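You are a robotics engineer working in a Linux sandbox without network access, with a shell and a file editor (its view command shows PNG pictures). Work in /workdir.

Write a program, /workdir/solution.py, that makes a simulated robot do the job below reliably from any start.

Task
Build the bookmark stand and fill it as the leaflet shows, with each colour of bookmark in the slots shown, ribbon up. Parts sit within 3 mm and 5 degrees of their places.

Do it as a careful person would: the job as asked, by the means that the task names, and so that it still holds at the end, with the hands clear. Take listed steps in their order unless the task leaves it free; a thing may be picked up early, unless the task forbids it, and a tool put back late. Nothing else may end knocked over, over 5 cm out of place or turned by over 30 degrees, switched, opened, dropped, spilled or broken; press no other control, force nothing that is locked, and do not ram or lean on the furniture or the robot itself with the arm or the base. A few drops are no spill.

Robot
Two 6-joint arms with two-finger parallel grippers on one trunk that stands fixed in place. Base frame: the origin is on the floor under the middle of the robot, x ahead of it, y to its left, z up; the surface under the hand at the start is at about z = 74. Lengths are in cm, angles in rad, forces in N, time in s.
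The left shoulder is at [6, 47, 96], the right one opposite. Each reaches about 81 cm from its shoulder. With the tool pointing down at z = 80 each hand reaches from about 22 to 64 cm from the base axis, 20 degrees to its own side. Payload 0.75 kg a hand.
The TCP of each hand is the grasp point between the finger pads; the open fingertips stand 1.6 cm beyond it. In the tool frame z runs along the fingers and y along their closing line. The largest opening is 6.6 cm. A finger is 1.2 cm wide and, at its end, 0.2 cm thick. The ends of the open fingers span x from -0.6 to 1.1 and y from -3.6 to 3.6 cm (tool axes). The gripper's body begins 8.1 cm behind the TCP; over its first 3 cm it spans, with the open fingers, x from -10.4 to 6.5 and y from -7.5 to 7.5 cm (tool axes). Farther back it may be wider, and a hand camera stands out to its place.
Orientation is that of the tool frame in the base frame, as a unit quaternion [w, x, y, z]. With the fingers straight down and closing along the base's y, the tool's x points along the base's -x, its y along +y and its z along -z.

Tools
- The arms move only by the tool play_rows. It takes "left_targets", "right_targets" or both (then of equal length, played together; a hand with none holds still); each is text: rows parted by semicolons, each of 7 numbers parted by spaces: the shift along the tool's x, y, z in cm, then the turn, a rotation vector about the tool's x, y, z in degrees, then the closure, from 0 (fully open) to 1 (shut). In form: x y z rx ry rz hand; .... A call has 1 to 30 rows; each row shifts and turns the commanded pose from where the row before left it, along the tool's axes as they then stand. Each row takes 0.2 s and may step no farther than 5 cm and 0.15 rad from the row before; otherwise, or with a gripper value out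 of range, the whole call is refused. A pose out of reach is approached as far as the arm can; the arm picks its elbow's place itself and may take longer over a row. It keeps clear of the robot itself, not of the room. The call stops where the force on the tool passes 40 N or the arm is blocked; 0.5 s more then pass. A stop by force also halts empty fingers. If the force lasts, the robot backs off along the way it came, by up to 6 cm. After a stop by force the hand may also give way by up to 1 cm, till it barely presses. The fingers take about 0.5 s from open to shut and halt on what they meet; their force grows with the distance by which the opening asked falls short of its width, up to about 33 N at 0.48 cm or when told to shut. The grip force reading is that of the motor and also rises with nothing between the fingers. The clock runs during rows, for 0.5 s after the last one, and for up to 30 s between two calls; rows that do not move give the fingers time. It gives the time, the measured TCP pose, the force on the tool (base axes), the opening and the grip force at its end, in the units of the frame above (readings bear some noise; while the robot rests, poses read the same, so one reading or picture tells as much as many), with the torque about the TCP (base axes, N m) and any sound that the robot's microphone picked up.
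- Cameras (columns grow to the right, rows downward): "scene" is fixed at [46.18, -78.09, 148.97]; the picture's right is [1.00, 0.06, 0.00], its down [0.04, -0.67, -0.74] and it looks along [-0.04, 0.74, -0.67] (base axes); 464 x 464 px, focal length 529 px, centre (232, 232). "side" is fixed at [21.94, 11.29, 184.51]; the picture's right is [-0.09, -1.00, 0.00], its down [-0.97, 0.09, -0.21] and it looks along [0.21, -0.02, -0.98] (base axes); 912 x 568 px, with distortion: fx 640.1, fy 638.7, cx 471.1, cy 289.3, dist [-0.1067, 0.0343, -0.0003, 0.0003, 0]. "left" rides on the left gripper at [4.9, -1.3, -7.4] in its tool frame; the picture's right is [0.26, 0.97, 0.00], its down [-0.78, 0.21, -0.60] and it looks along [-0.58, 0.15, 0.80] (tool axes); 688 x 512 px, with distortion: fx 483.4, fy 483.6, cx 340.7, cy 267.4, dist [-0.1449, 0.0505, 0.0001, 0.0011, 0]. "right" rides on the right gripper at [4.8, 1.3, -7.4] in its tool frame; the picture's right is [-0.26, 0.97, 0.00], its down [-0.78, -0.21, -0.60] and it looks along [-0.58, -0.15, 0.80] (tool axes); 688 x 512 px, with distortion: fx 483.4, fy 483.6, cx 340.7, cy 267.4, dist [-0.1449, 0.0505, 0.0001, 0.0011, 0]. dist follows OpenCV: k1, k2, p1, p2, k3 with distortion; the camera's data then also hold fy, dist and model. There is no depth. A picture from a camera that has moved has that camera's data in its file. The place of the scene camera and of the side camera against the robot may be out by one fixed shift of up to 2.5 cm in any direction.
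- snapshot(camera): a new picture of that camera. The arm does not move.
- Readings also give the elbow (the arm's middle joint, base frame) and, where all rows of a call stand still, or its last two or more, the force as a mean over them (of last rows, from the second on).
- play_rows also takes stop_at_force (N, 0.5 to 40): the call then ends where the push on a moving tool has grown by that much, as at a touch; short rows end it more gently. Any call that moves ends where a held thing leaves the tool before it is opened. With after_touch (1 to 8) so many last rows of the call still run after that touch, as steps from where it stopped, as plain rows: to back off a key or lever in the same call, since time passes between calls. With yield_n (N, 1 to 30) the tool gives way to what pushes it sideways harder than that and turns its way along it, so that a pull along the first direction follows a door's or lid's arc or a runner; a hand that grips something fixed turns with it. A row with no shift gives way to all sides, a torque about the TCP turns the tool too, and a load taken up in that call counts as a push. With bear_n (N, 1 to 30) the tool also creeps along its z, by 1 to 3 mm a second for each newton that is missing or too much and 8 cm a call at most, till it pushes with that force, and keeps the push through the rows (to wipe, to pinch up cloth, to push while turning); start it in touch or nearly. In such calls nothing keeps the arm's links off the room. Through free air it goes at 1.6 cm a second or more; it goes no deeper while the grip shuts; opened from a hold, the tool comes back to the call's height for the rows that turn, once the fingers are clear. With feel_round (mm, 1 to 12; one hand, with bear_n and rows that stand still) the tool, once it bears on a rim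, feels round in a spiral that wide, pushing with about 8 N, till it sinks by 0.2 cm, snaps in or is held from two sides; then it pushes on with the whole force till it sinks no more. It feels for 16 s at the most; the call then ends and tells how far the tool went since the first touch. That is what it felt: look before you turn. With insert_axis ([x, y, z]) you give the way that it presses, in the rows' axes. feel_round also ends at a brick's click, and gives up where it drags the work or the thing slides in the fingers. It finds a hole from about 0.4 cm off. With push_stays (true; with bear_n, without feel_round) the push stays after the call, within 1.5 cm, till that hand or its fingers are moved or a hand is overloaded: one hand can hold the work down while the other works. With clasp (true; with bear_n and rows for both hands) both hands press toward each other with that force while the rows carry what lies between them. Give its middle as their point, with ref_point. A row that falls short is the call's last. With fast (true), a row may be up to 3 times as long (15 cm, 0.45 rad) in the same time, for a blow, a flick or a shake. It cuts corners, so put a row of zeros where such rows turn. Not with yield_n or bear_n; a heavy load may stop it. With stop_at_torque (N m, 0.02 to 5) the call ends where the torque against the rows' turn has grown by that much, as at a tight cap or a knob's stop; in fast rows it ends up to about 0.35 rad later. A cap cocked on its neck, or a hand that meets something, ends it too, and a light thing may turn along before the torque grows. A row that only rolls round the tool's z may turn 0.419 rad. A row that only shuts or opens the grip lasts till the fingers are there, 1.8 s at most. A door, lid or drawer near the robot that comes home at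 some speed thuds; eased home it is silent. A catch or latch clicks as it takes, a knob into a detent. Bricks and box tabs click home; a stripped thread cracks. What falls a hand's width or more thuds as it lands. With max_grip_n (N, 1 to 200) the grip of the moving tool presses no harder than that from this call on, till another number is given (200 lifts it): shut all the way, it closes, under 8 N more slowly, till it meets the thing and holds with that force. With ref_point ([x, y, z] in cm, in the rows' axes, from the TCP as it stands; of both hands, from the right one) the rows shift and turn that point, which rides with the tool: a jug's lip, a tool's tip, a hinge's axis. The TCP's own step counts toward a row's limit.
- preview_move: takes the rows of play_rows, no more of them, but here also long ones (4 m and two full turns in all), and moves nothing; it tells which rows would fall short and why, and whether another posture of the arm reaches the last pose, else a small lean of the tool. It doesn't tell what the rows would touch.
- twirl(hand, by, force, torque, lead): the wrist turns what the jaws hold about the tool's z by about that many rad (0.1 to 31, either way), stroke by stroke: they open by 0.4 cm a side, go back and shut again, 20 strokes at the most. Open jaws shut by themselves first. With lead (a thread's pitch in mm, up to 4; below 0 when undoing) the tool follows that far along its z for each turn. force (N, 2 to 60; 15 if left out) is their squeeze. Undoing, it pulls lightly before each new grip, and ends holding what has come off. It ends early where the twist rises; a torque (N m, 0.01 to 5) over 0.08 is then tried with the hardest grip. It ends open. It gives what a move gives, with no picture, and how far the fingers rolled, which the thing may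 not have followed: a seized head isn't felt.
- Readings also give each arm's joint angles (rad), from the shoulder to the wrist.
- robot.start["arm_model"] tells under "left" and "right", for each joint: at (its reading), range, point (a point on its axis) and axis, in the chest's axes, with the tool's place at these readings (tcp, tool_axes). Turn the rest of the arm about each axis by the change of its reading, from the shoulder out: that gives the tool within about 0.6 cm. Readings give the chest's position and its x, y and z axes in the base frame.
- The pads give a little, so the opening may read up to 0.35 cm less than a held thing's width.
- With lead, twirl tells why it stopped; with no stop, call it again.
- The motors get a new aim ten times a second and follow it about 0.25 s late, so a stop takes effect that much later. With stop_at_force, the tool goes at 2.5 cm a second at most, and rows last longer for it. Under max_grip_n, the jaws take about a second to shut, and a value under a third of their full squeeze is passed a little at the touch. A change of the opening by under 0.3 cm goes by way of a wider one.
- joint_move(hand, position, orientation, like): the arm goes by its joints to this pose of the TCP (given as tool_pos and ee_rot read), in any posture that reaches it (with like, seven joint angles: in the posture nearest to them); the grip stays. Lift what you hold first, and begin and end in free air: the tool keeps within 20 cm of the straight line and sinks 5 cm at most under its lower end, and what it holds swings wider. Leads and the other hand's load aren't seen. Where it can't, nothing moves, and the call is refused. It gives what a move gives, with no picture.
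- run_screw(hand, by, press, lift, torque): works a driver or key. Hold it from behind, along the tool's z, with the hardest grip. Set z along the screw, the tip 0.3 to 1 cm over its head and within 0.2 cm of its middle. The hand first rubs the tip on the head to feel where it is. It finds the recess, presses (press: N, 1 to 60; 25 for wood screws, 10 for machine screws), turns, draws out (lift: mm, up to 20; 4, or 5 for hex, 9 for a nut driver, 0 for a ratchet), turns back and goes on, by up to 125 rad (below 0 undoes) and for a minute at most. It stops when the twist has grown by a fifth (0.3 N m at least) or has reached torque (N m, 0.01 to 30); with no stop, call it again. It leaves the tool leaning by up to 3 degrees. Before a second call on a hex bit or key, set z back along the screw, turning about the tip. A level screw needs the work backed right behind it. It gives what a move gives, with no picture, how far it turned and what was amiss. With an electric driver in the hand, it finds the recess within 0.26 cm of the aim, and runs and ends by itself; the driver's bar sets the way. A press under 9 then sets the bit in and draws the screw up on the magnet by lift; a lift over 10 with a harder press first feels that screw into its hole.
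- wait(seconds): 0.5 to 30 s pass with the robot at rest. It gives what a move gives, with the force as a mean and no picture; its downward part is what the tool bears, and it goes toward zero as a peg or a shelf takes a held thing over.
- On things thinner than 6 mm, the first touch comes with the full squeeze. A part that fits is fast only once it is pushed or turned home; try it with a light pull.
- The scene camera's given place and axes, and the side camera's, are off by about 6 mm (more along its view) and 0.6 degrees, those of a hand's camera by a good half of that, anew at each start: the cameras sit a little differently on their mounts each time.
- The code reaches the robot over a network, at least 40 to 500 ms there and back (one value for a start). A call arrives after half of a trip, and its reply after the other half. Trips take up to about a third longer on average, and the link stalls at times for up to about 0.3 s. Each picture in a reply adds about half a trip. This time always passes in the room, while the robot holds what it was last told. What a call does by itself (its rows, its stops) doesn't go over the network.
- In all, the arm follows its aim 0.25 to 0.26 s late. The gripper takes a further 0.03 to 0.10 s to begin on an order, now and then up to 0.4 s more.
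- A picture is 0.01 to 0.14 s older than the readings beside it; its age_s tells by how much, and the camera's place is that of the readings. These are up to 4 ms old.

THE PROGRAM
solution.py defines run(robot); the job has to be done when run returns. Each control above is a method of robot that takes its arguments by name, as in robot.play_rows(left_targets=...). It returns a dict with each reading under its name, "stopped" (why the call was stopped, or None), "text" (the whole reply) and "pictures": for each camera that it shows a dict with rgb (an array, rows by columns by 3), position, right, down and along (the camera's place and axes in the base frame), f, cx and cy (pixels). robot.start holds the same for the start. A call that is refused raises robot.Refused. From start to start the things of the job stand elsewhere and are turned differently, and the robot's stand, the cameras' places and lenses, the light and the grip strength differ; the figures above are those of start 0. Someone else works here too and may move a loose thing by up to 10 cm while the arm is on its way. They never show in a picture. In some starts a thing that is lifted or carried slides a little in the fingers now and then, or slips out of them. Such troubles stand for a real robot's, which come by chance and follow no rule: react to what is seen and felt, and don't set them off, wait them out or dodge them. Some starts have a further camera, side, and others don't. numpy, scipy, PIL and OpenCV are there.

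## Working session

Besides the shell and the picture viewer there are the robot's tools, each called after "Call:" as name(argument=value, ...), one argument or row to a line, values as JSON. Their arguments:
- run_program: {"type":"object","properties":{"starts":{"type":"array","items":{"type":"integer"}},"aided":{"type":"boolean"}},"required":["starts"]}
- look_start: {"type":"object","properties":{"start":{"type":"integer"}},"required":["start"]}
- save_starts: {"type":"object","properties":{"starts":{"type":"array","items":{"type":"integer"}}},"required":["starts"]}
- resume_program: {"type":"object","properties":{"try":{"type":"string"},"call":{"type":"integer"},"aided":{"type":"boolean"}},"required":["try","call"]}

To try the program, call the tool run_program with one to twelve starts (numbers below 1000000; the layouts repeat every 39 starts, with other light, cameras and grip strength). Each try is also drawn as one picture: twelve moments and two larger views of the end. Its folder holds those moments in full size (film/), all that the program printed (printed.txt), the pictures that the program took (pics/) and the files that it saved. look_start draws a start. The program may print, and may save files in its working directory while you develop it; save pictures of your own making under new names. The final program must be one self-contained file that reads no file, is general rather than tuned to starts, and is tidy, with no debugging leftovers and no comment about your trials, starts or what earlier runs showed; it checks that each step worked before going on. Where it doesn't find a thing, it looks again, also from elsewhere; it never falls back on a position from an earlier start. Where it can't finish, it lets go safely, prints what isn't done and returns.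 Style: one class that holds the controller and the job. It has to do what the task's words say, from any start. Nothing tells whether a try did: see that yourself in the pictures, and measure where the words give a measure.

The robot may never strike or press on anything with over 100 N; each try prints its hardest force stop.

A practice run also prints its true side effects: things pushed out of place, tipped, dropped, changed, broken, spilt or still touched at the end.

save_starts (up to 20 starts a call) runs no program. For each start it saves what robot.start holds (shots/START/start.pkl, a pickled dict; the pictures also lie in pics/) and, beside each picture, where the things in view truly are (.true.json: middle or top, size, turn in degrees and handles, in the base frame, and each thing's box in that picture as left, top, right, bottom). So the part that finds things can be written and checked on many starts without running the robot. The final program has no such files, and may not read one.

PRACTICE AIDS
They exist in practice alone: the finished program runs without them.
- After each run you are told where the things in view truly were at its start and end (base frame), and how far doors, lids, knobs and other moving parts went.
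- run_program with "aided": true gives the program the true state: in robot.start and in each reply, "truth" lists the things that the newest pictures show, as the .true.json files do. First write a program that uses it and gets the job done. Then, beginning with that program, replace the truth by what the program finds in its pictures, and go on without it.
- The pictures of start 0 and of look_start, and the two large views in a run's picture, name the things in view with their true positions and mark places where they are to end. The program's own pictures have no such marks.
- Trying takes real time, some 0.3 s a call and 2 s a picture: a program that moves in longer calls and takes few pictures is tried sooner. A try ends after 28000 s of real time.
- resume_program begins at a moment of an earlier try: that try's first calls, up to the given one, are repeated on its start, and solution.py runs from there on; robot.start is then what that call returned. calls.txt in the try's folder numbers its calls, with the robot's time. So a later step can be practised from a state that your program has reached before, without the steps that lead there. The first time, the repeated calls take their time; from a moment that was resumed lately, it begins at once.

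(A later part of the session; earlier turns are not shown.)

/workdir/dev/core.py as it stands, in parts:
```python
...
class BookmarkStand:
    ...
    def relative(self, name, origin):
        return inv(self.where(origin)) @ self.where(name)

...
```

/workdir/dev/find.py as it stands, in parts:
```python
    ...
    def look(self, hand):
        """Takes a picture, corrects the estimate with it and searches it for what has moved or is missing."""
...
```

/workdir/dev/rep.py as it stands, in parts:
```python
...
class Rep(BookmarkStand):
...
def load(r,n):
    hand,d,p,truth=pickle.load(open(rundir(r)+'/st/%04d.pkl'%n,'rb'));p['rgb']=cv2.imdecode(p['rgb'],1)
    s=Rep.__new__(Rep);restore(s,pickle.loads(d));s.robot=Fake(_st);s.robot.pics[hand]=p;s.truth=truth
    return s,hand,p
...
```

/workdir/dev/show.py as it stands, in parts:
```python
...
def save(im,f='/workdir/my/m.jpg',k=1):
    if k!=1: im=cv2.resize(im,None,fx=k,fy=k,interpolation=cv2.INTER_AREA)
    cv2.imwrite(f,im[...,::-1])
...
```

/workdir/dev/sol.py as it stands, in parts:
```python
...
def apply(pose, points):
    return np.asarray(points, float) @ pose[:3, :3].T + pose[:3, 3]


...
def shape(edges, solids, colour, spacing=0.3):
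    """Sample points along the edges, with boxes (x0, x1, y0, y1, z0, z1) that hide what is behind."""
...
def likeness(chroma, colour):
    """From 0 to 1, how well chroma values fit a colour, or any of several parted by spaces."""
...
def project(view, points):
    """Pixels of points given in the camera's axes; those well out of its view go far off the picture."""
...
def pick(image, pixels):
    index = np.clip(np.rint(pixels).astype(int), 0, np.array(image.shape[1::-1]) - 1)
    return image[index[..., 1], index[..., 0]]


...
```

```bash
cd /workdir/dev; export OMP_NUM_THREADS=1; grep -n "def misfit" sol.py; (timeout 280 python3 dry.py 2 4 11 13 > /tmp/d1 2>&1 &) ; timeout 280 python3 dry.py 31 33 12 0 > /tmp/d2 2>&1; sleep 15; cut -c1-420 /tmp/d1 /tmp/d2
```

```text
1340:    def misfit(self, step):
2 5s 1473 l c0.3 t15 sp0.3 r1:20,0/-150/0.4 s1:15,0/0/0.3 s2:25,0/0/0.9 bb:0,0/-90/0.0 r1*:0,0/-90/3.1 r2:0,0/-90/0.2 routel-inf sign:0,0/-90/0.0 b2:-15,0/-90/0.3 router-inf b4:5,0/89/0.0 b1:0,0/-90/0.0 b3:0,0/-90/0.0 b8:-25,0/-90/0.7 b6:-15,0/-90/0.2 b7:0,0/-90/0.0 b5:0,0/-90/0.0
4 5s 1502 l c1.2 t25 sp0.3 r1:0,0/59/0.0 s1:15,0/0/0.6 s2:15,12/0/1.8 bb:0,0/-89/0.0 r1*:0,0/90/3.1 r2:0,0/-89/0.0 routel-inf sign:0,0/-89/0.0 routel-inf b2:-15,0/-89/0.3 router-inf b4:5,0/90/0.0 b1:0,0/-89/0.0 b3:0,0/-89/0.0 b8:-25,0/-89/0.7 b6:-15,0/-89/0.2 router-0.5 router-0.8 b7:0,0/-89/0.0 b5:0,0/-89/0.0
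11 6s 1482 l c0.1 t0 sp0.6 r2:0,0/89/0.0 s1:15,0/0/0.3 routel-inf s2:0,0/0/0.0 bb:0,0/-90/0.0 routel-inf r1*:0,0/-90/3.1 r2:0,0/-90/0.0 routel-inf sign:0,0/-90/0.0 b2:-15,0/-90/0.3 router-inf router-0.4 b4:5,0/89/0.0 router-0.3 router-0.5 b1:0,0/-90/0.0 b3:0,0/-90/0.0 b8:-25,0/-90/0.7 router-0.7 b6:-15,0/-90/0.2 b7:0,0/-90/0.0 b5:0,0/-90/0.0
13 6s 1405 l c0.3 t0 sp2.0 s1:10,0/0/0.5 s2:0,4/179/0.5 bb:0,0/-90/0.0 r1*:0,0/-90/3.1 r2:0,0/-90/0.2 routel-inf sign:0,0/-90/0.0 b2:-15,0/-90/0.3 router-inf b4:5,0/89/0.0 b1:0,0/-90/0.0 b3:0,0/-90/0.0 b8:-25,0/-90/0.7 router-0.4 b6:-20,0/-90/0.5 b7:-10,0/-90/0.1 b5:-25,4/-90/1.2
31 5s 1437 l c0.2 t10 sp0.7 r1:0,0/0/0.0 s1:15,0/0/0.3 s2:0,0/0/0.0 bb:0,0/-89/0.0 r1*:0,0/90/3.1 r2:0,0/-89/0.0 routel-inf sign:0,0/-89/0.0 b2:-15,0/-89/0.3 router-inf b4:5,0/90/0.0 router-inf b1:0,0/-89/0.0 b3:0,0/-89/0.0 b8:-25,0/-89/0.7 b6:-15,0/-89/0.2 b7:0,0/-89/0.0 b5:0,0/-89/0.0
33 6s 1562 l c0.5 t20 sp0.6 r2:0,0/0/0.0 routel-inf s1:15,0/0/0.7 s2:15,12/0/1.8 bb:0,0/-89/0.0 r1*:0,0/-89/3.1 r2:0,0/-89/0.0 routel-inf sign:0,0/-89/0.0 routel-inf b2:-15,0/-89/0.3 router-inf b4:5,0/90/0.0 b1:0,0/-89/0.0 b3:0,0/-89/0.0 b8:-25,0/-89/0.7 router-0.4 router-0.5 b6:-15,0/-89/0.2 router-0.7 b7:0,0/-89/0.0 b5:0,0/-89/0.0
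12 6s 1480 l c0.1 t0 sp1.0 r2:0,0/59/0.0 s1:15,0/0/0.3 s2:0,0/0/0.0 bb:0,0/-89/0.0 routel-inf r1*:0,0/-89/3.1 r2:0,0/-89/0.0 routel-inf sign:0,0/-89/0.0 b2:-15,0/-89/0.3 router-inf b4:5,0/90/0.0 b1:0,0/-89/0.0 b3:0,0/-89/0.0 b8:-25,0/-89/0.7 b6:-15,0/-89/0.2 router-0.5 b7:0,0/-89/0.0 b5:0,0/-89/0.0
0 5s 1498 r c1.2 t0 sp0.4 s1:15,0/0/0.6 routel-inf s2:15,12/0/1.8 bb:0,0/-89/0.0 routel-inf r1*:0,0/-89/3.1 r2:0,0/-89/0.2 routel-inf sign:0,0/-89/0.0 routel-inf b2:-15,0/-89/0.3 router-inf b4:5,0/90/0.0 b1:0,0/-89/0.0 b3:0,0/-89/0.0 b8:-25,0/-89/0.7 b6:-15,0/-89/0.2 router-0.5 router-0.8 b7:0,0/-89/0.0 b5:0,0/-89/0.0
```

Call:
run_program(
  starts=[13,0,4],
  aided=true,
)

```text
start 13: the program ran to its end; ended at 352 s after 214 calls; force stops 0; side effects: bs mark6 is still touched; picture: runs/013_start13/film.png
truly, at the start (base frame, cm): bookmark stand base middle [46.0, 9.8, 74.7], turned -105.0 degrees; stepped side middle [63.9, 49.7, 80.1], turned -90.0 degrees; stepped side middle [63.9, 35.3, 80.1], turned -90.0 degrees; slotted rail middle [34.7, 43.0, 75.1], turned 63.0 degrees; slotted rail middle [50.7, 42.5, 75.9], turned -90.0 degrees; pink sign middle [55.3, 42.5, 76.8], turned -90.0 degrees; blue back board middle [59.5, 42.5, 77.6], turned -90.0 degrees; green bookmark middle [59.1, -22.6, 82.7], turned -83.0 degrees; pink bookmark middle [50.8, -29.4, 82.7], turned -83.0 degrees; yellow bookmark middle [48.6, -12.1, 82.7], turned -83.0 degrees; blue bookmark middle [58.2, -16.9, 82.7], turned -83.0 degrees; yellow bookmark middle [59.8, -28.3, 82.7], turned -83.0 degrees; blue bookmark middle [50.2, -23.6, 82.7], turned -83.0 degrees; green bookmark middle [49.5, -17.8, 82.7], turned -83.0 degrees; pink bookmark middle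 [57.8, -11.1, 82.7], turned -83.0 degrees; wood parts board middle [54.5, 42.5, 75.9], turned -90.0 degrees
truly, at the end (base frame, cm): bookmark stand base middle [29.7, 3.6, 74.7], turned -89.0 degrees; stepped side middle [29.6, 14.8, 77.7], turned 1.0 degrees; stepped side middle [29.8, -7.6, 77.7], turned 1.0 degrees; slotted rail middle [27.5, 3.5, 77.3], turned 91.0 degrees; slotted rail middle [33.1, 3.7, 80.5], turned 91.0 degrees; pink sign middle [24.3, 3.5, 77.6], turned -90.0 degrees; blue back board middle [35.1, 3.7, 81.4], turned -89.0 degrees; green bookmark middle [59.1, -22.6, 82.7], turned -83.0 degrees; pink bookmark middle [50.9, -29.4, 82.7], turned -83.0 degrees; yellow bookmark middle [48.6, -12.2, 82.7], turned -83.0 degrees; blue bookmark middle [58.1, -16.9, 82.7], turned -83.0 degrees; yellow bookmark middle [59.8, -28.4, 82.7], turned -83.0 degrees; blue bookmark middle [50.2, -23.6, 82.7], turned -83.0 degrees; green bookmark middle [27.6, 11.3, 87.1], turned -90.0 degrees; pink bookmark middle [57.8, -11.1, 82.7], turned -83.0 degrees; bookmark holder middle [54.2, -20.3, 75.6], turned -83.0 degrees
ne 1449, in work
    self.finish()
    ~~~~~~~~~~~^^
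  File "solution.py", line 1460, in finish
    self.fit_part(step)
    ~~~~~~~~~~~~~^^^^^^
  File "solution.py", line 1355, in fit_part
    self.insert(hand, grasp, step)
    ~~~~~~~~~~~^^^^^^^^^^^^^^^^^^^
  File "solution.py", line 1338, in insert
    raise Trouble(f"the {name} does not go in")
<run_path>.Trouble: the bookmark 2 does not go in

start 0: the program ran to its end; ended at 240 s after 117 calls; force stops 0; side effects: none; picture: runs/013_start0/film.png
truly, at the start (base frame, cm): bookmark stand base middle [49.9, -6.3, 74.7], turned -161.0 degrees; stepped side middle [63.9, 34.7, 80.1], turned -90.0 degrees; stepped side middle [63.9, 20.3, 80.1], turned -90.0 degrees; slotted rail middle [38.8, 29.9, 75.6], turned 130.0 degrees; slotted rail middle [50.7, 27.5, 75.9], turned -90.0 degrees; pink sign middle [55.3, 27.5, 76.8], turned -90.0 degrees; blue back board middle [59.5, 27.5, 77.6], turned -90.0 degrees; green bookmark middle [58.1, -37.0, 82.7], turned -91.0 degrees; pink bookmark middle [49.0, -42.7, 82.7], turned -91.0 degrees; yellow bookmark middle [48.9, -25.3, 82.7], turned -91.0 degrees; blue bookmark middle [57.8, -31.2, 82.7], turned -91.0 degrees; yellow bookmark middle [58.0, -42.8, 82.7], turned -91.0 degrees; blue bookmark middle [49.1, -36.9, 82.7], turned -91.0 degrees; green bookmark middle [49.1, -31.1, 82.7], turned -91.0 degrees; pink bookmark middle [58.2, -25.4, 82.7], turned -91.0 degrees; bookmark holder middle [53.5, -34.1, 75.6], turned -91.0 degrees
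truly, at the end (base frame, cm): bookmark stand base middle [29.8, 3.9, 74.7], turned -91.0 degrees; stepped side middle [29.6, -7.3, 77.7], turned -2.0 degrees; stepped side middle [30.1, 15.1, 77.7], turned -2.0 degrees; slotted rail middle [38.6, 30.2, 75.6], turned 131.0 degrees; slotted rail middle [50.8, 17.2, 75.9], turned -96.0 degrees; pink sign middle [55.3, 27.6, 76.8], turned -90.0 degrees; blue back board middle [35.3, 3.8, 81.4], turned -91.0 degrees; green bookmark middle [58.1, -37.0, 82.7], turned -91.0 degrees; pink bookmark middle [49.0, -42.7, 82.7], turned -91.0 degrees; yellow bookmark middle [48.9, -25.3, 82.7], turned -91.0 degrees; blue bookmark middle [57.8, -31.2, 82.7], turned -91.0 degrees; yellow bookmark middle [58.0, -42.8, 82.7], turned -91.0 degrees; blue bookmark middle [49.1, -36.9, 82.7], turned -91.0 degrees; green bookmark middle [49.1, -31.1, 82.7], turned -91.0 degrees; pink bookmark middle [58.2, -25.4, 82.7], turned -91.0 degrees; wood parts board middle [54.5, 27.6, 75.9], turned -90.0 degrees
ile "solution.py", line 1044, in travel
    self.glide(hand, poses, speed)
    ~~~~~~~~~~^^^^^^^^^^^^^^^^^^^^
  File "solution.py", line 1053, in glide
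    raise Trouble(f"the {hand} arm was stopped on its way: {self.reading['stopped']}")
<run_path>.Trouble: the left arm was stopped on its way: stopped in row 18 (left hand): the held thing left the tool; the commanded pose is now the measured one

start 4: the program ran to its end; ended at 23 s after 12 calls; force stops 0; side effects: none; picture: runs/013_start4/film.png
truly, at the start (base frame, cm): bookmark stand base middle [53.2, -6.4, 74.7], turned -88.0 degrees; stepped side middle [63.9, 34.7, 80.1], turned -90.0 degrees; stepped side middle [63.9, 20.3, 80.1], turned -90.0 degrees; slotted rail middle [34.2, -0.1, 75.1], turned 57.0 degrees; slotted rail middle [43.0, 32.7, 75.9], turned 53.0 degrees; pink sign middle [55.3, 27.5, 76.8], turned -90.0 degrees; blue back board middle [59.5, 27.5, 77.6], turned -90.0 degrees; green bookmark middle [58.1, -37.0, 82.7], turned -91.0 degrees; pink bookmark middle [49.1, -42.7, 82.7], turned -91.0 degrees; yellow bookmark middle [48.9, -25.3, 82.7], turned -91.0 degrees; blue bookmark middle [57.9, -31.2, 82.7], turned -91.0 degrees; yellow bookmark middle [58.1, -42.8, 82.7], turned -91.0 degrees; blue bookmark middle [49.1, -36.9, 82.7], turned -91.0 degrees; green bookmark middle [49.2, -31.1, 82.7], turned -91.0 degrees; pink bookmark middle [58.2, -25.4, 82.7], turned -91.0 degrees
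truly, at the end (base frame, cm): bookmark stand base middle [53.2, -6.4, 74.7], turned -88.0 degrees; stepped side middle [63.9, 34.7, 80.1], turned -90.0 degrees; stepped side middle [63.9, 20.3, 80.1], turned -90.0 degrees; slotted rail middle [31.2, -7.2, 75.1], turned 57.0 degrees; slotted rail middle [43.0, 32.7, 75.9], turned 53.0 degrees; pink sign middle [55.3, 27.5, 76.8], turned -90.0 degrees; blue back board middle [59.5, 27.5, 77.6], turned -90.0 degrees; green bookmark middle [58.1, -37.0, 82.7], turned -91.0 degrees; pink bookmark middle [49.1, -42.7, 82.7], turned -91.0 degrees; yellow bookmark middle [48.9, -25.3, 82.7], turned -91.0 degrees; blue bookmark middle [57.9, -31.2, 82.7], turned -91.0 degrees; yellow bookmark middle [58.1, -42.8, 82.7], turned -91.0 degrees; blue bookmark middle [49.1, -36.9, 82.7], turned -91.0 degrees; green bookmark middle [49.2, -31.1, 82.7], turned -91.0 degrees; pink bookmark middle [58.2, -25.4, 82.7], turned -91.0 degrees; wood parts board middle [54.5, 27.5, 75.9], turned -90.0 degrees
base
    self.park(name, zone)
    ~~~~~~~~~^^^^^^^^^^^^
  File "solution.py", line 1398, in park
    self.pick_up("left", grasp)
    ~~~~~~~~~~~~^^^^^^^^^^^^^^^
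  File "solution.py", line 1278, in pick_up
    self.reach_for(hand, grasp)
    ~~~~~~~~~~~~~~^^^^^^^^^^^^^
  File "solution.py", line 1251, in reach_for
    raise Trouble(f"the {name} has moved")
<run_path>.Trouble: the rail 2 has moved
```

```bash
cd /workdir/dev; ./lg 013_13 -v "File \|self\.\|Traceback\|at grasp\|raise" | cut -c1-170
```

```text
10 slide left .243 0 .931
19 width 1.24 [-.15 .04 -.05 .27 -.28 -.2]
26 STEP right side
26 grasp side 2 .298 [.5 0. 1.2] 15 1.067 .0
31 width .57 [-.15 .16 .06 .31 .17 .35]
36 in hand [-.18 -0. -.06 -.32 -.24 -.07]
39 hover [-.03 .11 1.67 -.03 .1 1.65] [.03 .02 .03 .21 .22 .24]
39 settled [-.03 .11 1.67 -.03 .1 1.65]
40 entry [-0. -.03 .45 -0. -.03 .43] [-3.8, 12.2, .4]
41 down [.01 -.15 .1 .01 -.14 .09] [.3, -.3, 4.0]
42 seen [.03 -.04 .03 .03 -.02 .02]
46 PLACED right side [.01 -.03 .01 -.41 .06 .13]
46 STEP left side
46 grasp side 1 .0 [.5 0. 1.2] 0 .871 .0
54 width .57 [.19 -.12 .37 .02 .26 .16]
59 in hand [.12 .04 .37 .15 -.31 0.]
62 hover [.21 -.15 1.77 .21 -.17 1.8] [.05 .02 .04 .26 .24 .19]
63 settled [.09 .04 1.42 .09 .03 1.42]
64 entry [-0. -.07 .42 -0. -.01 .42] [1.2, .3, 2.5]
65 down [-.09 -.06 -0. -.09 -.02 -0.] [-.6, 2.6, 9.5]
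66 seen [-.07 -.06 -.02 -.07 -.02 -.05]
70 PLACED left side [.01 -0. -.07 .08 -.13 .14]
70 STEP back board
70 grasp back board .0 [0. 0. 3.7] 0 -89.276 .0
75 width .29 [-0. .1 -.2 -.03 -.08 -.36]
80 in hand [-.03 -.02 -.04 -.46 .08 .2]
83 hover [.19 -.1 2.99 .19 -.11 3.06] [.03 .03 .03 .23 .12 .16]
84 settled [-.12 -0. 2.9 -.12 -.03 2.84]
85 entry [.06 -.06 1.99 .06 .03 1.97] [1.0, -1.0, 2.3]
86 down [.18 -.01 -0. .18 .04 -.03] [-.1, 2.1, 4.7]
87 seen [.1 -.01 .01 .1 .01 -.01]
91 PLACED back board [.02 .02 -.02 .04 .14 .22]
91 STEP back rail
91 grasp rail 1 3.078 [-1.2 -.7 1.73] 0 -89.297 .0
101 width .92 [.1 .01 -.15 .09 .12 -.33]
107 in hand [.11 -0. -.05 -.44 -.12 .05]
110 hover [.07 .05 2.17 .07 -.15 2.25] [.02 .03 .02 .29 .11 .12]
111 settled [-.15 .01 1.95 -.15 .05 1.91]
112 entry [-.04 .08 1.09 -.04 .14 1.11] [.9, -.4, 1.4]
113 down [.19 .13 -.11 .19 .13 .05] [2.0, -2.3, 9.5]
114 seen [.18 .09 -0. .18 .14 -.06]
118 PLACED back rail [.03 -.04 -.01 .19 .03 .07]
118 STEP front rail
118 grasp rail 2 .0 [0. 0. .9] 0 -89.324 .0
123 width 2.33 [.11 .15 .02 -.19 .11 -.33]
129 in hand [.05 -0. -0. -.58 -.25 -.19]
132 hover [.02 -.09 2.14 .02 -.06 2.02] [.02 .02 .02 .23 .09 .1]
132 settled [.02 -.09 2.14 .02 -.06 2.02]
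133 entry [.08 .12 1.06 .08 .07 1.07] [.2, -1.3, 1.6]
134 down [.02 .1 -.1 .02 .05 -.1] [.5, -.9, 7.5]
135 seen [.08 .05 .01 .08 .02 .01]
139 PLACED front rail [.06 .09 -.03 .29 .12 .1]
139 STEP sign
139 grasp sign .0 [0. 0. 2.3] 0 -89.412 .0
144 width .29 [.01 -.04 .08 -.18 -.03 .04]
149 in hand [.04 0. -.01 -.3 -.01 -.02]
152 hover [.28 0. 2.68 .28 .07 2.7] [.03 .02 .03 .22 .14 .16]
155 settled [-.15 .15 2.47 -.15 .13 2.41]
156 entry [-.06 0. 1.64 -.06 -.02 1.67] [-.7, .7, 2.3]
157 down [.06 .09 -.1 .06 .08 -.04] [.3, -1.5, 5.8]
158 seen [.03 .08 -.08 .03 .18 -.13]
162 PLACED sign [.03 .12 -.1 .35 .17 .31]
162 STEP green bookmark of the front row
162 grasp bookmark 2 .25 [0. 0. 12.2] -15 -89.476 .0
169 width .21 [.1 -.1 .07 .13 .46 .43]
175 in hand [.1 .01 .14 .1 -.61 -.01]
178 hover [-0. .01 2.52 -0. .02 2.51] [.26 .02 .06 .18 1.07 .22]
178 settled [-0. .01 2.52 -0. .02 2.51]
179 entry [.05 -.11 1.15 .05 -.11 1.17] [-.6, -3.3, .7]
180 down [-.23 -.01 .2 -.23 -.01 .17] [2.9, 7.5, 7.6]
181 seen [-.03 0. .27 -.03 .01 .27]
184 refit bookmark 2 [.06 .13 -.04 .37 -.16 .9] .663 .561
185 hover [.09 .08 2.74 .09 .11 2.75] [.04 .02 .04 .18 .22 .3]
186 settled [-.13 -.09 2.31 -.13 -.08 2.31]
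187 entry [.01 0. 1.02 .01 -0. 1.03] [.0, 1.6, 1.8]
188 down [-.31 .31 .18 -.31 .29 .14] [2.0, 6.6, 10.7]
189 seen [-.06 .22 .26 -.06 .21 .29]
193 hover [-.11 -.2 1.99 -.11 -.2 1.98] [.28 .03 .07 .19 1.15 .31]
196 settled [-.15 -.03 2.48 -.15 -.04 2.45]
197 entry [.07 -.07 1.13 .07 -.08 1.12] [-.6, -1.7, 2.2]
198 down [-.18 .09 .29 -.18 .06 .22] [3.4, 6.2, 10.1]
199 seen [.08 .1 .35 .08 .07 .36]
203 hover [.11 .1 2.29 .11 .07 2.32] [.28 .02 .06 .18 1.16 .3]
203 settled [.11 .1 2.29 .11 .07 2.32]
204 entry [-.02 .13 1.34 -.02 .12 1.33] [.6, 2.2, 1.6]
205 down [-.26 .23 .26 -.26 .23 .21] [-.2, 2.7, 8.1]
206 seen [-.01 .16 .34 -.01 .17 .35]
210 hover [-.02 .12 2.22 -.02 .09 2.22] [.28 .03 .06 .18 1.17 .3]
210 settled [-.02 .12 2.22 -.02 .09 2.22]
211 entry [-.02 -.17 1.31 -.02 -.13 1.29] [.7, 1.0, 2.4]
212 down [-.29 -.03 .27 -.29 -0. .2] [2.6, 3.5, 8.8]
213 seen [-.02 -.02 .32 -.02 .02 .33]
 s = Dev(robot); s.work()
<run_path>.Trouble: the bookmark 2 does not go in

214 END real 272 cpu 25
```

```bash
cd /workdir/dev; ./lg 013_0 -v "File \|self\.\|Traceback\|raise\|settled" | cut -c1-170; ./lg 013_4 -v "File \|self\.\|Traceback\|raise"
```

```text
8 slide right 1.212 0 .335
13 at grasp [.06 -.04 .02 .23 .12 .01]
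14 width 1.22 [.03 -.07 .09 .38 .03 .01]
22 STEP right side
24 grasp side 1 .76 [.5 0. 1.2] 15 -1.885 4.0
28 at grasp [.01 -.02 -.03 .05 -.05 -.14]
29 width .53 [-.05 .03 -.06 -.18 -.21 .07]
34 in hand [.04 -.01 -.02 -.35 .1 .09]
36 refit side 1 [.16 -.02 .14 -.38 -.12 -.05] .728 .65
37 hover [-.09 .4 1.34 -.09 .38 1.28] [.07 .02 .03 .23 .26 .16]
39 entry [-.12 -.01 .53 -.12 -.01 .52] [1.3, -1.5, 2.3]
40 down [-.1 -.03 -.02 -.1 -.04 -.02] [.2, -.9, 4.5]
41 seen [-.04 .02 -.02 -.04 -.02 .01]
45 PLACED right side [-.02 -.02 .02 -.12 -.46 -.37]
45 STEP left side
45 grasp side 2 1.95 [.5 0. 1.2] 15 -1.313 12.001
49 at grasp [-.01 .01 .03 .07 .2 .08]
50 width .56 [.1 .02 .07 .18 .16 -.09]
55 in hand [.08 -.02 .21 -.79 -.14 .24]
58 hover [.07 -.16 1.64 .07 -.12 1.64] [.02 .02 .02 .13 .15 .16]
61 entry [-.06 .07 .54 -.06 .07 .57] [.8, -.4, 1.5]
62 down [-0. -.03 -.02 -0. -.05 .02] [.0, .2, 7.5]
63 seen [-.03 0. .01 -.03 -.03 -.01]
67 PLACED left side [-.03 -0. -.01 .25 .12 -.2]
67 STEP back board
67 grasp back board .0 [0. 0. 3.7] 0 -91.376 .0
71 at grasp [.12 -.02 .01 .05 .28 .08]
72 width .3 [.22 -.03 .29 .17 .62 -.07]
78 in hand [.12 .02 .22 .21 -.32 .25]
80 refit back board [.04 .01 .2 -.03 -.24 -.14] .815 .692
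81 hover [.1 -.04 3.19 .1 .02 3.26] [.03 .04 .03 .22 .15 .18]
84 entry [.16 .1 2.02 .16 .03 2.05] [.1, .1, 1.9]
85 down [.51 .2 .49 .51 .2 .77] [-2.6, 1.1, 9.1]
86 refit base [.37 -.06 .12 -.5 .45 .32] .496 .471
86 seen [.56 .26 .15 .54 .16 1.04]
90 hover [-.08 -.12 2.9 -.08 .13 2.87] [.03 .04 .03 .24 .15 .19]
91 entry [.12 .04 1.93 .12 -.06 1.99] [.7, -2.7, 2.3]
92 down [.53 .25 .72 .52 .19 1.08] [.1, -4.2, 14.1]
93 refit base [.15 .08 -.03 -.54 .28 .2] .611 .551
93 seen [.52 .19 .99 .52 .1 1.02]
97 hover [.07 .03 3.13 .07 -.09 3.19] [.03 .04 .03 .22 .15 .18]
99 entry [.11 .09 1.91 .11 .09 1.93] [.5, -1.9, 2.6]
100 down [.16 .13 .05 .16 .12 .07] [.4, -1.5, 7.1]
101 seen [.17 .1 -.01 .17 .16 .02]
105 PLACED back board [.08 .14 -.02 .01 .12 .33]
105 STEP back rail
105 grasp rail 1 3.078 [-1.2 -.7 1.73] 0 -91.681 .0
114 at grasp [-.02 .05 -.09 -.06 -.09 .08]
115 width .92 [-.03 .07 -.04 -.11 -.11 .08]
117 TEXT stopped in row 18 (left hand): the held thing left the tool; the commanded pose is now the measured one ['stopped in row 18 (left hand): the held thing left the 
 s = Dev(robot); s.work()
<run_path>.Trouble: the left arm was stopped on its way: stopped in row 18 (left hand): the held thing left the tool; the commanded pose is now the measured one

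117 END real 170 cpu 14
10 refit rail 1 [.1 -.39 -.1 .04 -.1 .2] .951 .66
10 slide left 1.523 25 .253
10 grasp rail 2 .0 [0. 0. .9] 0 60.0 .0
 s = Dev(robot); s.work()
<run_path>.Trouble: the rail 2 has moved

12 END real 20 cpu 6
```

```bash
cd /workdir/dev; export OMP_NUM_THREADS=1
ls ../runs/013_start13/st | tail -32 | tr '\n' ' '; V=1 K=.75 python3 rep.py 013_13:174 177 178 181
```

```text
0141.pkl 0148.pkl 0149.pkl 0151.pkl 0152.pkl 0158.pkl 0162.pkl 0165.pkl 0174.pkl 0175.pkl 0177.pkl 0178.pkl 0181.pkl 0184.pkl 0185.pkl 0189.pkl 0192.pkl 0193.pkl 0199.pkl 0202.pkl 0203.pkl 0206.pkl 0209.pkl 0210.pkl 0213.pkl step118.state step139.state step162.state step26.state step46.state step70.state step91.state 174 left base 0.69/0.67/44; holder 0.44/0.55/34; rail 2 0.97/0.84/135; rail 1 0.86/0.81/118; side 1 0.68/0.46/100; back board 0.81/0.74/68; bm5 0.81/0.71/60; bm1 0.65/0.63/65; bm3 0.54/0.37/56; rack 0.75/0.87/58; bm6 0.53/0.55/48; sign 0.85/0.67/53; bm8 0.77/0.39/45; !bm2 0.66/0.29/91; bm7 0.82/0.46/36; !bm4 0.48/0.55/30
177 left base 0.64/0.65/46; holder 0.48/0.57/35; rail 2 0.97/0.83/130; rail 1 0.83/0.80/118; side 1 0.75/0.48/100; back board 0.83/0.73/69; bm1 0.69/0.63/65; bm3 0.64/0.38/56; rack 0.76/0.87/57; !bm2 0.57/0.28/90; sign 0.87/0.67/54; bm6 0.68/0.55/48; bm8 0.77/0.39/45; bm7 0.81/0.42/37; bm5 0.84/0.68/33; bm4 0.56/0.54/30
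178 right base 0.93/0.35/29; side 1 0.75/0.67/156; rail 1 0.86/0.84/93; sign 0.96/0.62/67; rail 2 0.98/0.90/51; side 2 0.75/0.43/48; back board 0.65/0.72/34; bm2 0.84/0.67/34
181 left base 0.69/0.65/45; holder 0.42/0.56/35; rail 1 0.82/0.84/118; rail 2 0.91/0.81/116; side 1 0.70/0.54/98; back board 0.82/0.75/69; bm1 0.62/0.64/65; bm3 0.62/0.37/56; rack 0.78/0.85/56; sign 0.86/0.67/53; bm8 0.79/0.38/45; bm6 0.73/0.58/41; bm7 0.86/0.42/37; bm4 0.68/0.53/32; bm2 0.69/0.32/68; bm5 0.96/0.75/12
```

View /workdir/my/m.jpg

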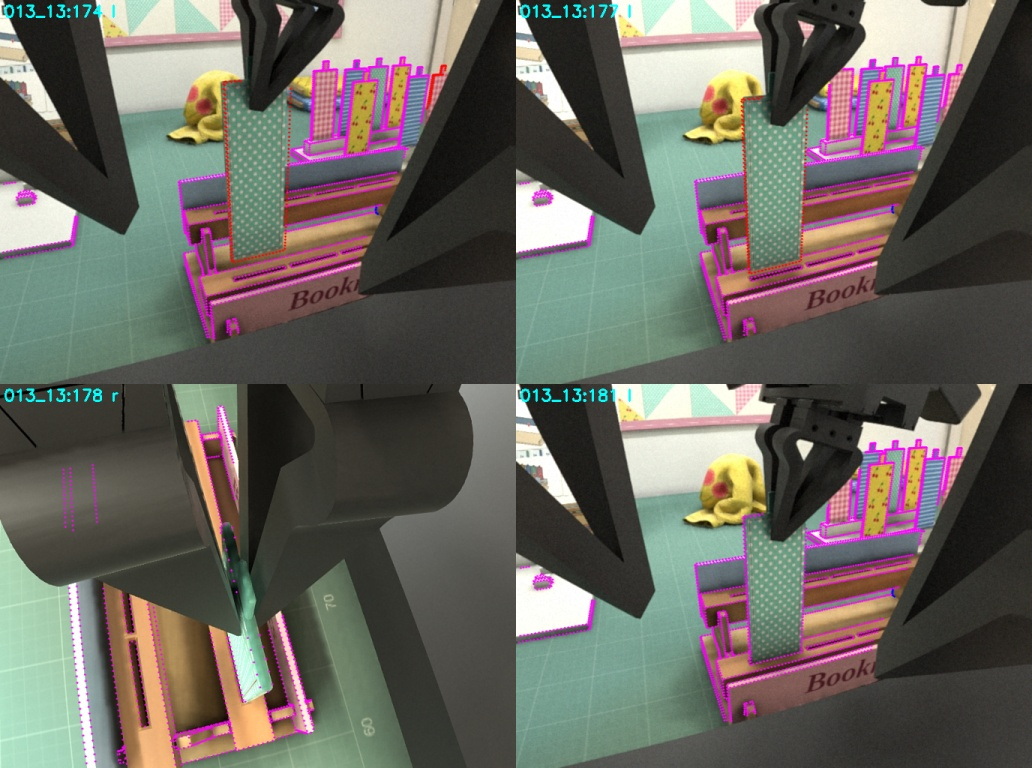

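```bash
cd /workdir/dev; export OMP_NUM_THREADS=1; cat > c1.py <<'EOF'
from rep import *
Rep.loud=False
s,h,p=load('013_13',177);v=s.look(h)
T=s.relative('bookmark 2',v.camera)
for x in (-2.3,-2.2,-2.1,-2.0,-1.5,0,1.5,2,2.1,2.2):
    px=project(v,apply(T,[(x,-.15*np.sign(T[:3,1]@T[:3,3]),z) for z in np.linspace(1,11,40)]));c=pick(v.chroma,px);print(x,c.mean(0),c.std(0),likeness(c,'green').mean())
px=project(v,apply(T,[(0,0,3)]))[0].astype(int);im=p['rgb'][max(0,px[1]-110):px[1]+90,px[0]-100:px[0]+100][::-1,::-1]
a=cv2.resize(im,(500,500),interpolation=cv2.INTER_CUBIC)
import glob
f=sorted(glob.glob('/workdir/runs/013_start0/film/*'));print(f[-3:])
b=cv2.imread(f[-1])[...,::-1];b=cv2.resize(b,(int(500*b.shape[1]/b.shape[0]),500))
save(np.hstack([a,b]))
EOF
python3 c1.py; tail -3 ../runs/013_start0/calls.txt | cut -c1-300; grep "TEXT" ../runs/013_start0/log.txt | cut -c1-600
```

```text
-2.3 [-0.08 -0.23] [0.12 0.09] 0.264299
-2.2 [-0.19 -0.23] [0.07 0.03] 0.32924163
-2.1 [-0.23 -0.22] [0.04 0.01] 0.40491495
-2.0 [-0.17 -0.21] [0.06 0.01] 0.25344318
-1.5 [-0.2  -0.21] [0.1  0.02] 0.30745628
0 [-0.21 -0.21] [0.09 0.02] 0.32427642
1.5 [-0.23 -0.21] [0.05 0.01] 0.4481187
2 [-0.11 -0.2 ] [0.08 0.02] 0.16039658
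2.1 [-0.1  -0.21] [0.11 0.04] 0.21144795
2.2 [-0.05 -0.22] [0.14 0.07] 0.21520026
['/workdir/runs/013_start0/film/09_186s.png', '/workdir/runs/013_start0/film/10_207s.png', '/workdir/runs/013_start0/film/11_240s.png']
115 232.8 s play_rows
116 235.1 s play_rows
117 239.6 s play_rows
117|240| TEXT stopped in row 18 (left hand): the held thing left the tool; the commanded pose is now the measured one ['stopped in row 18 (left hand): the held thing left the tool; the commanded pose is now the measured one']
```

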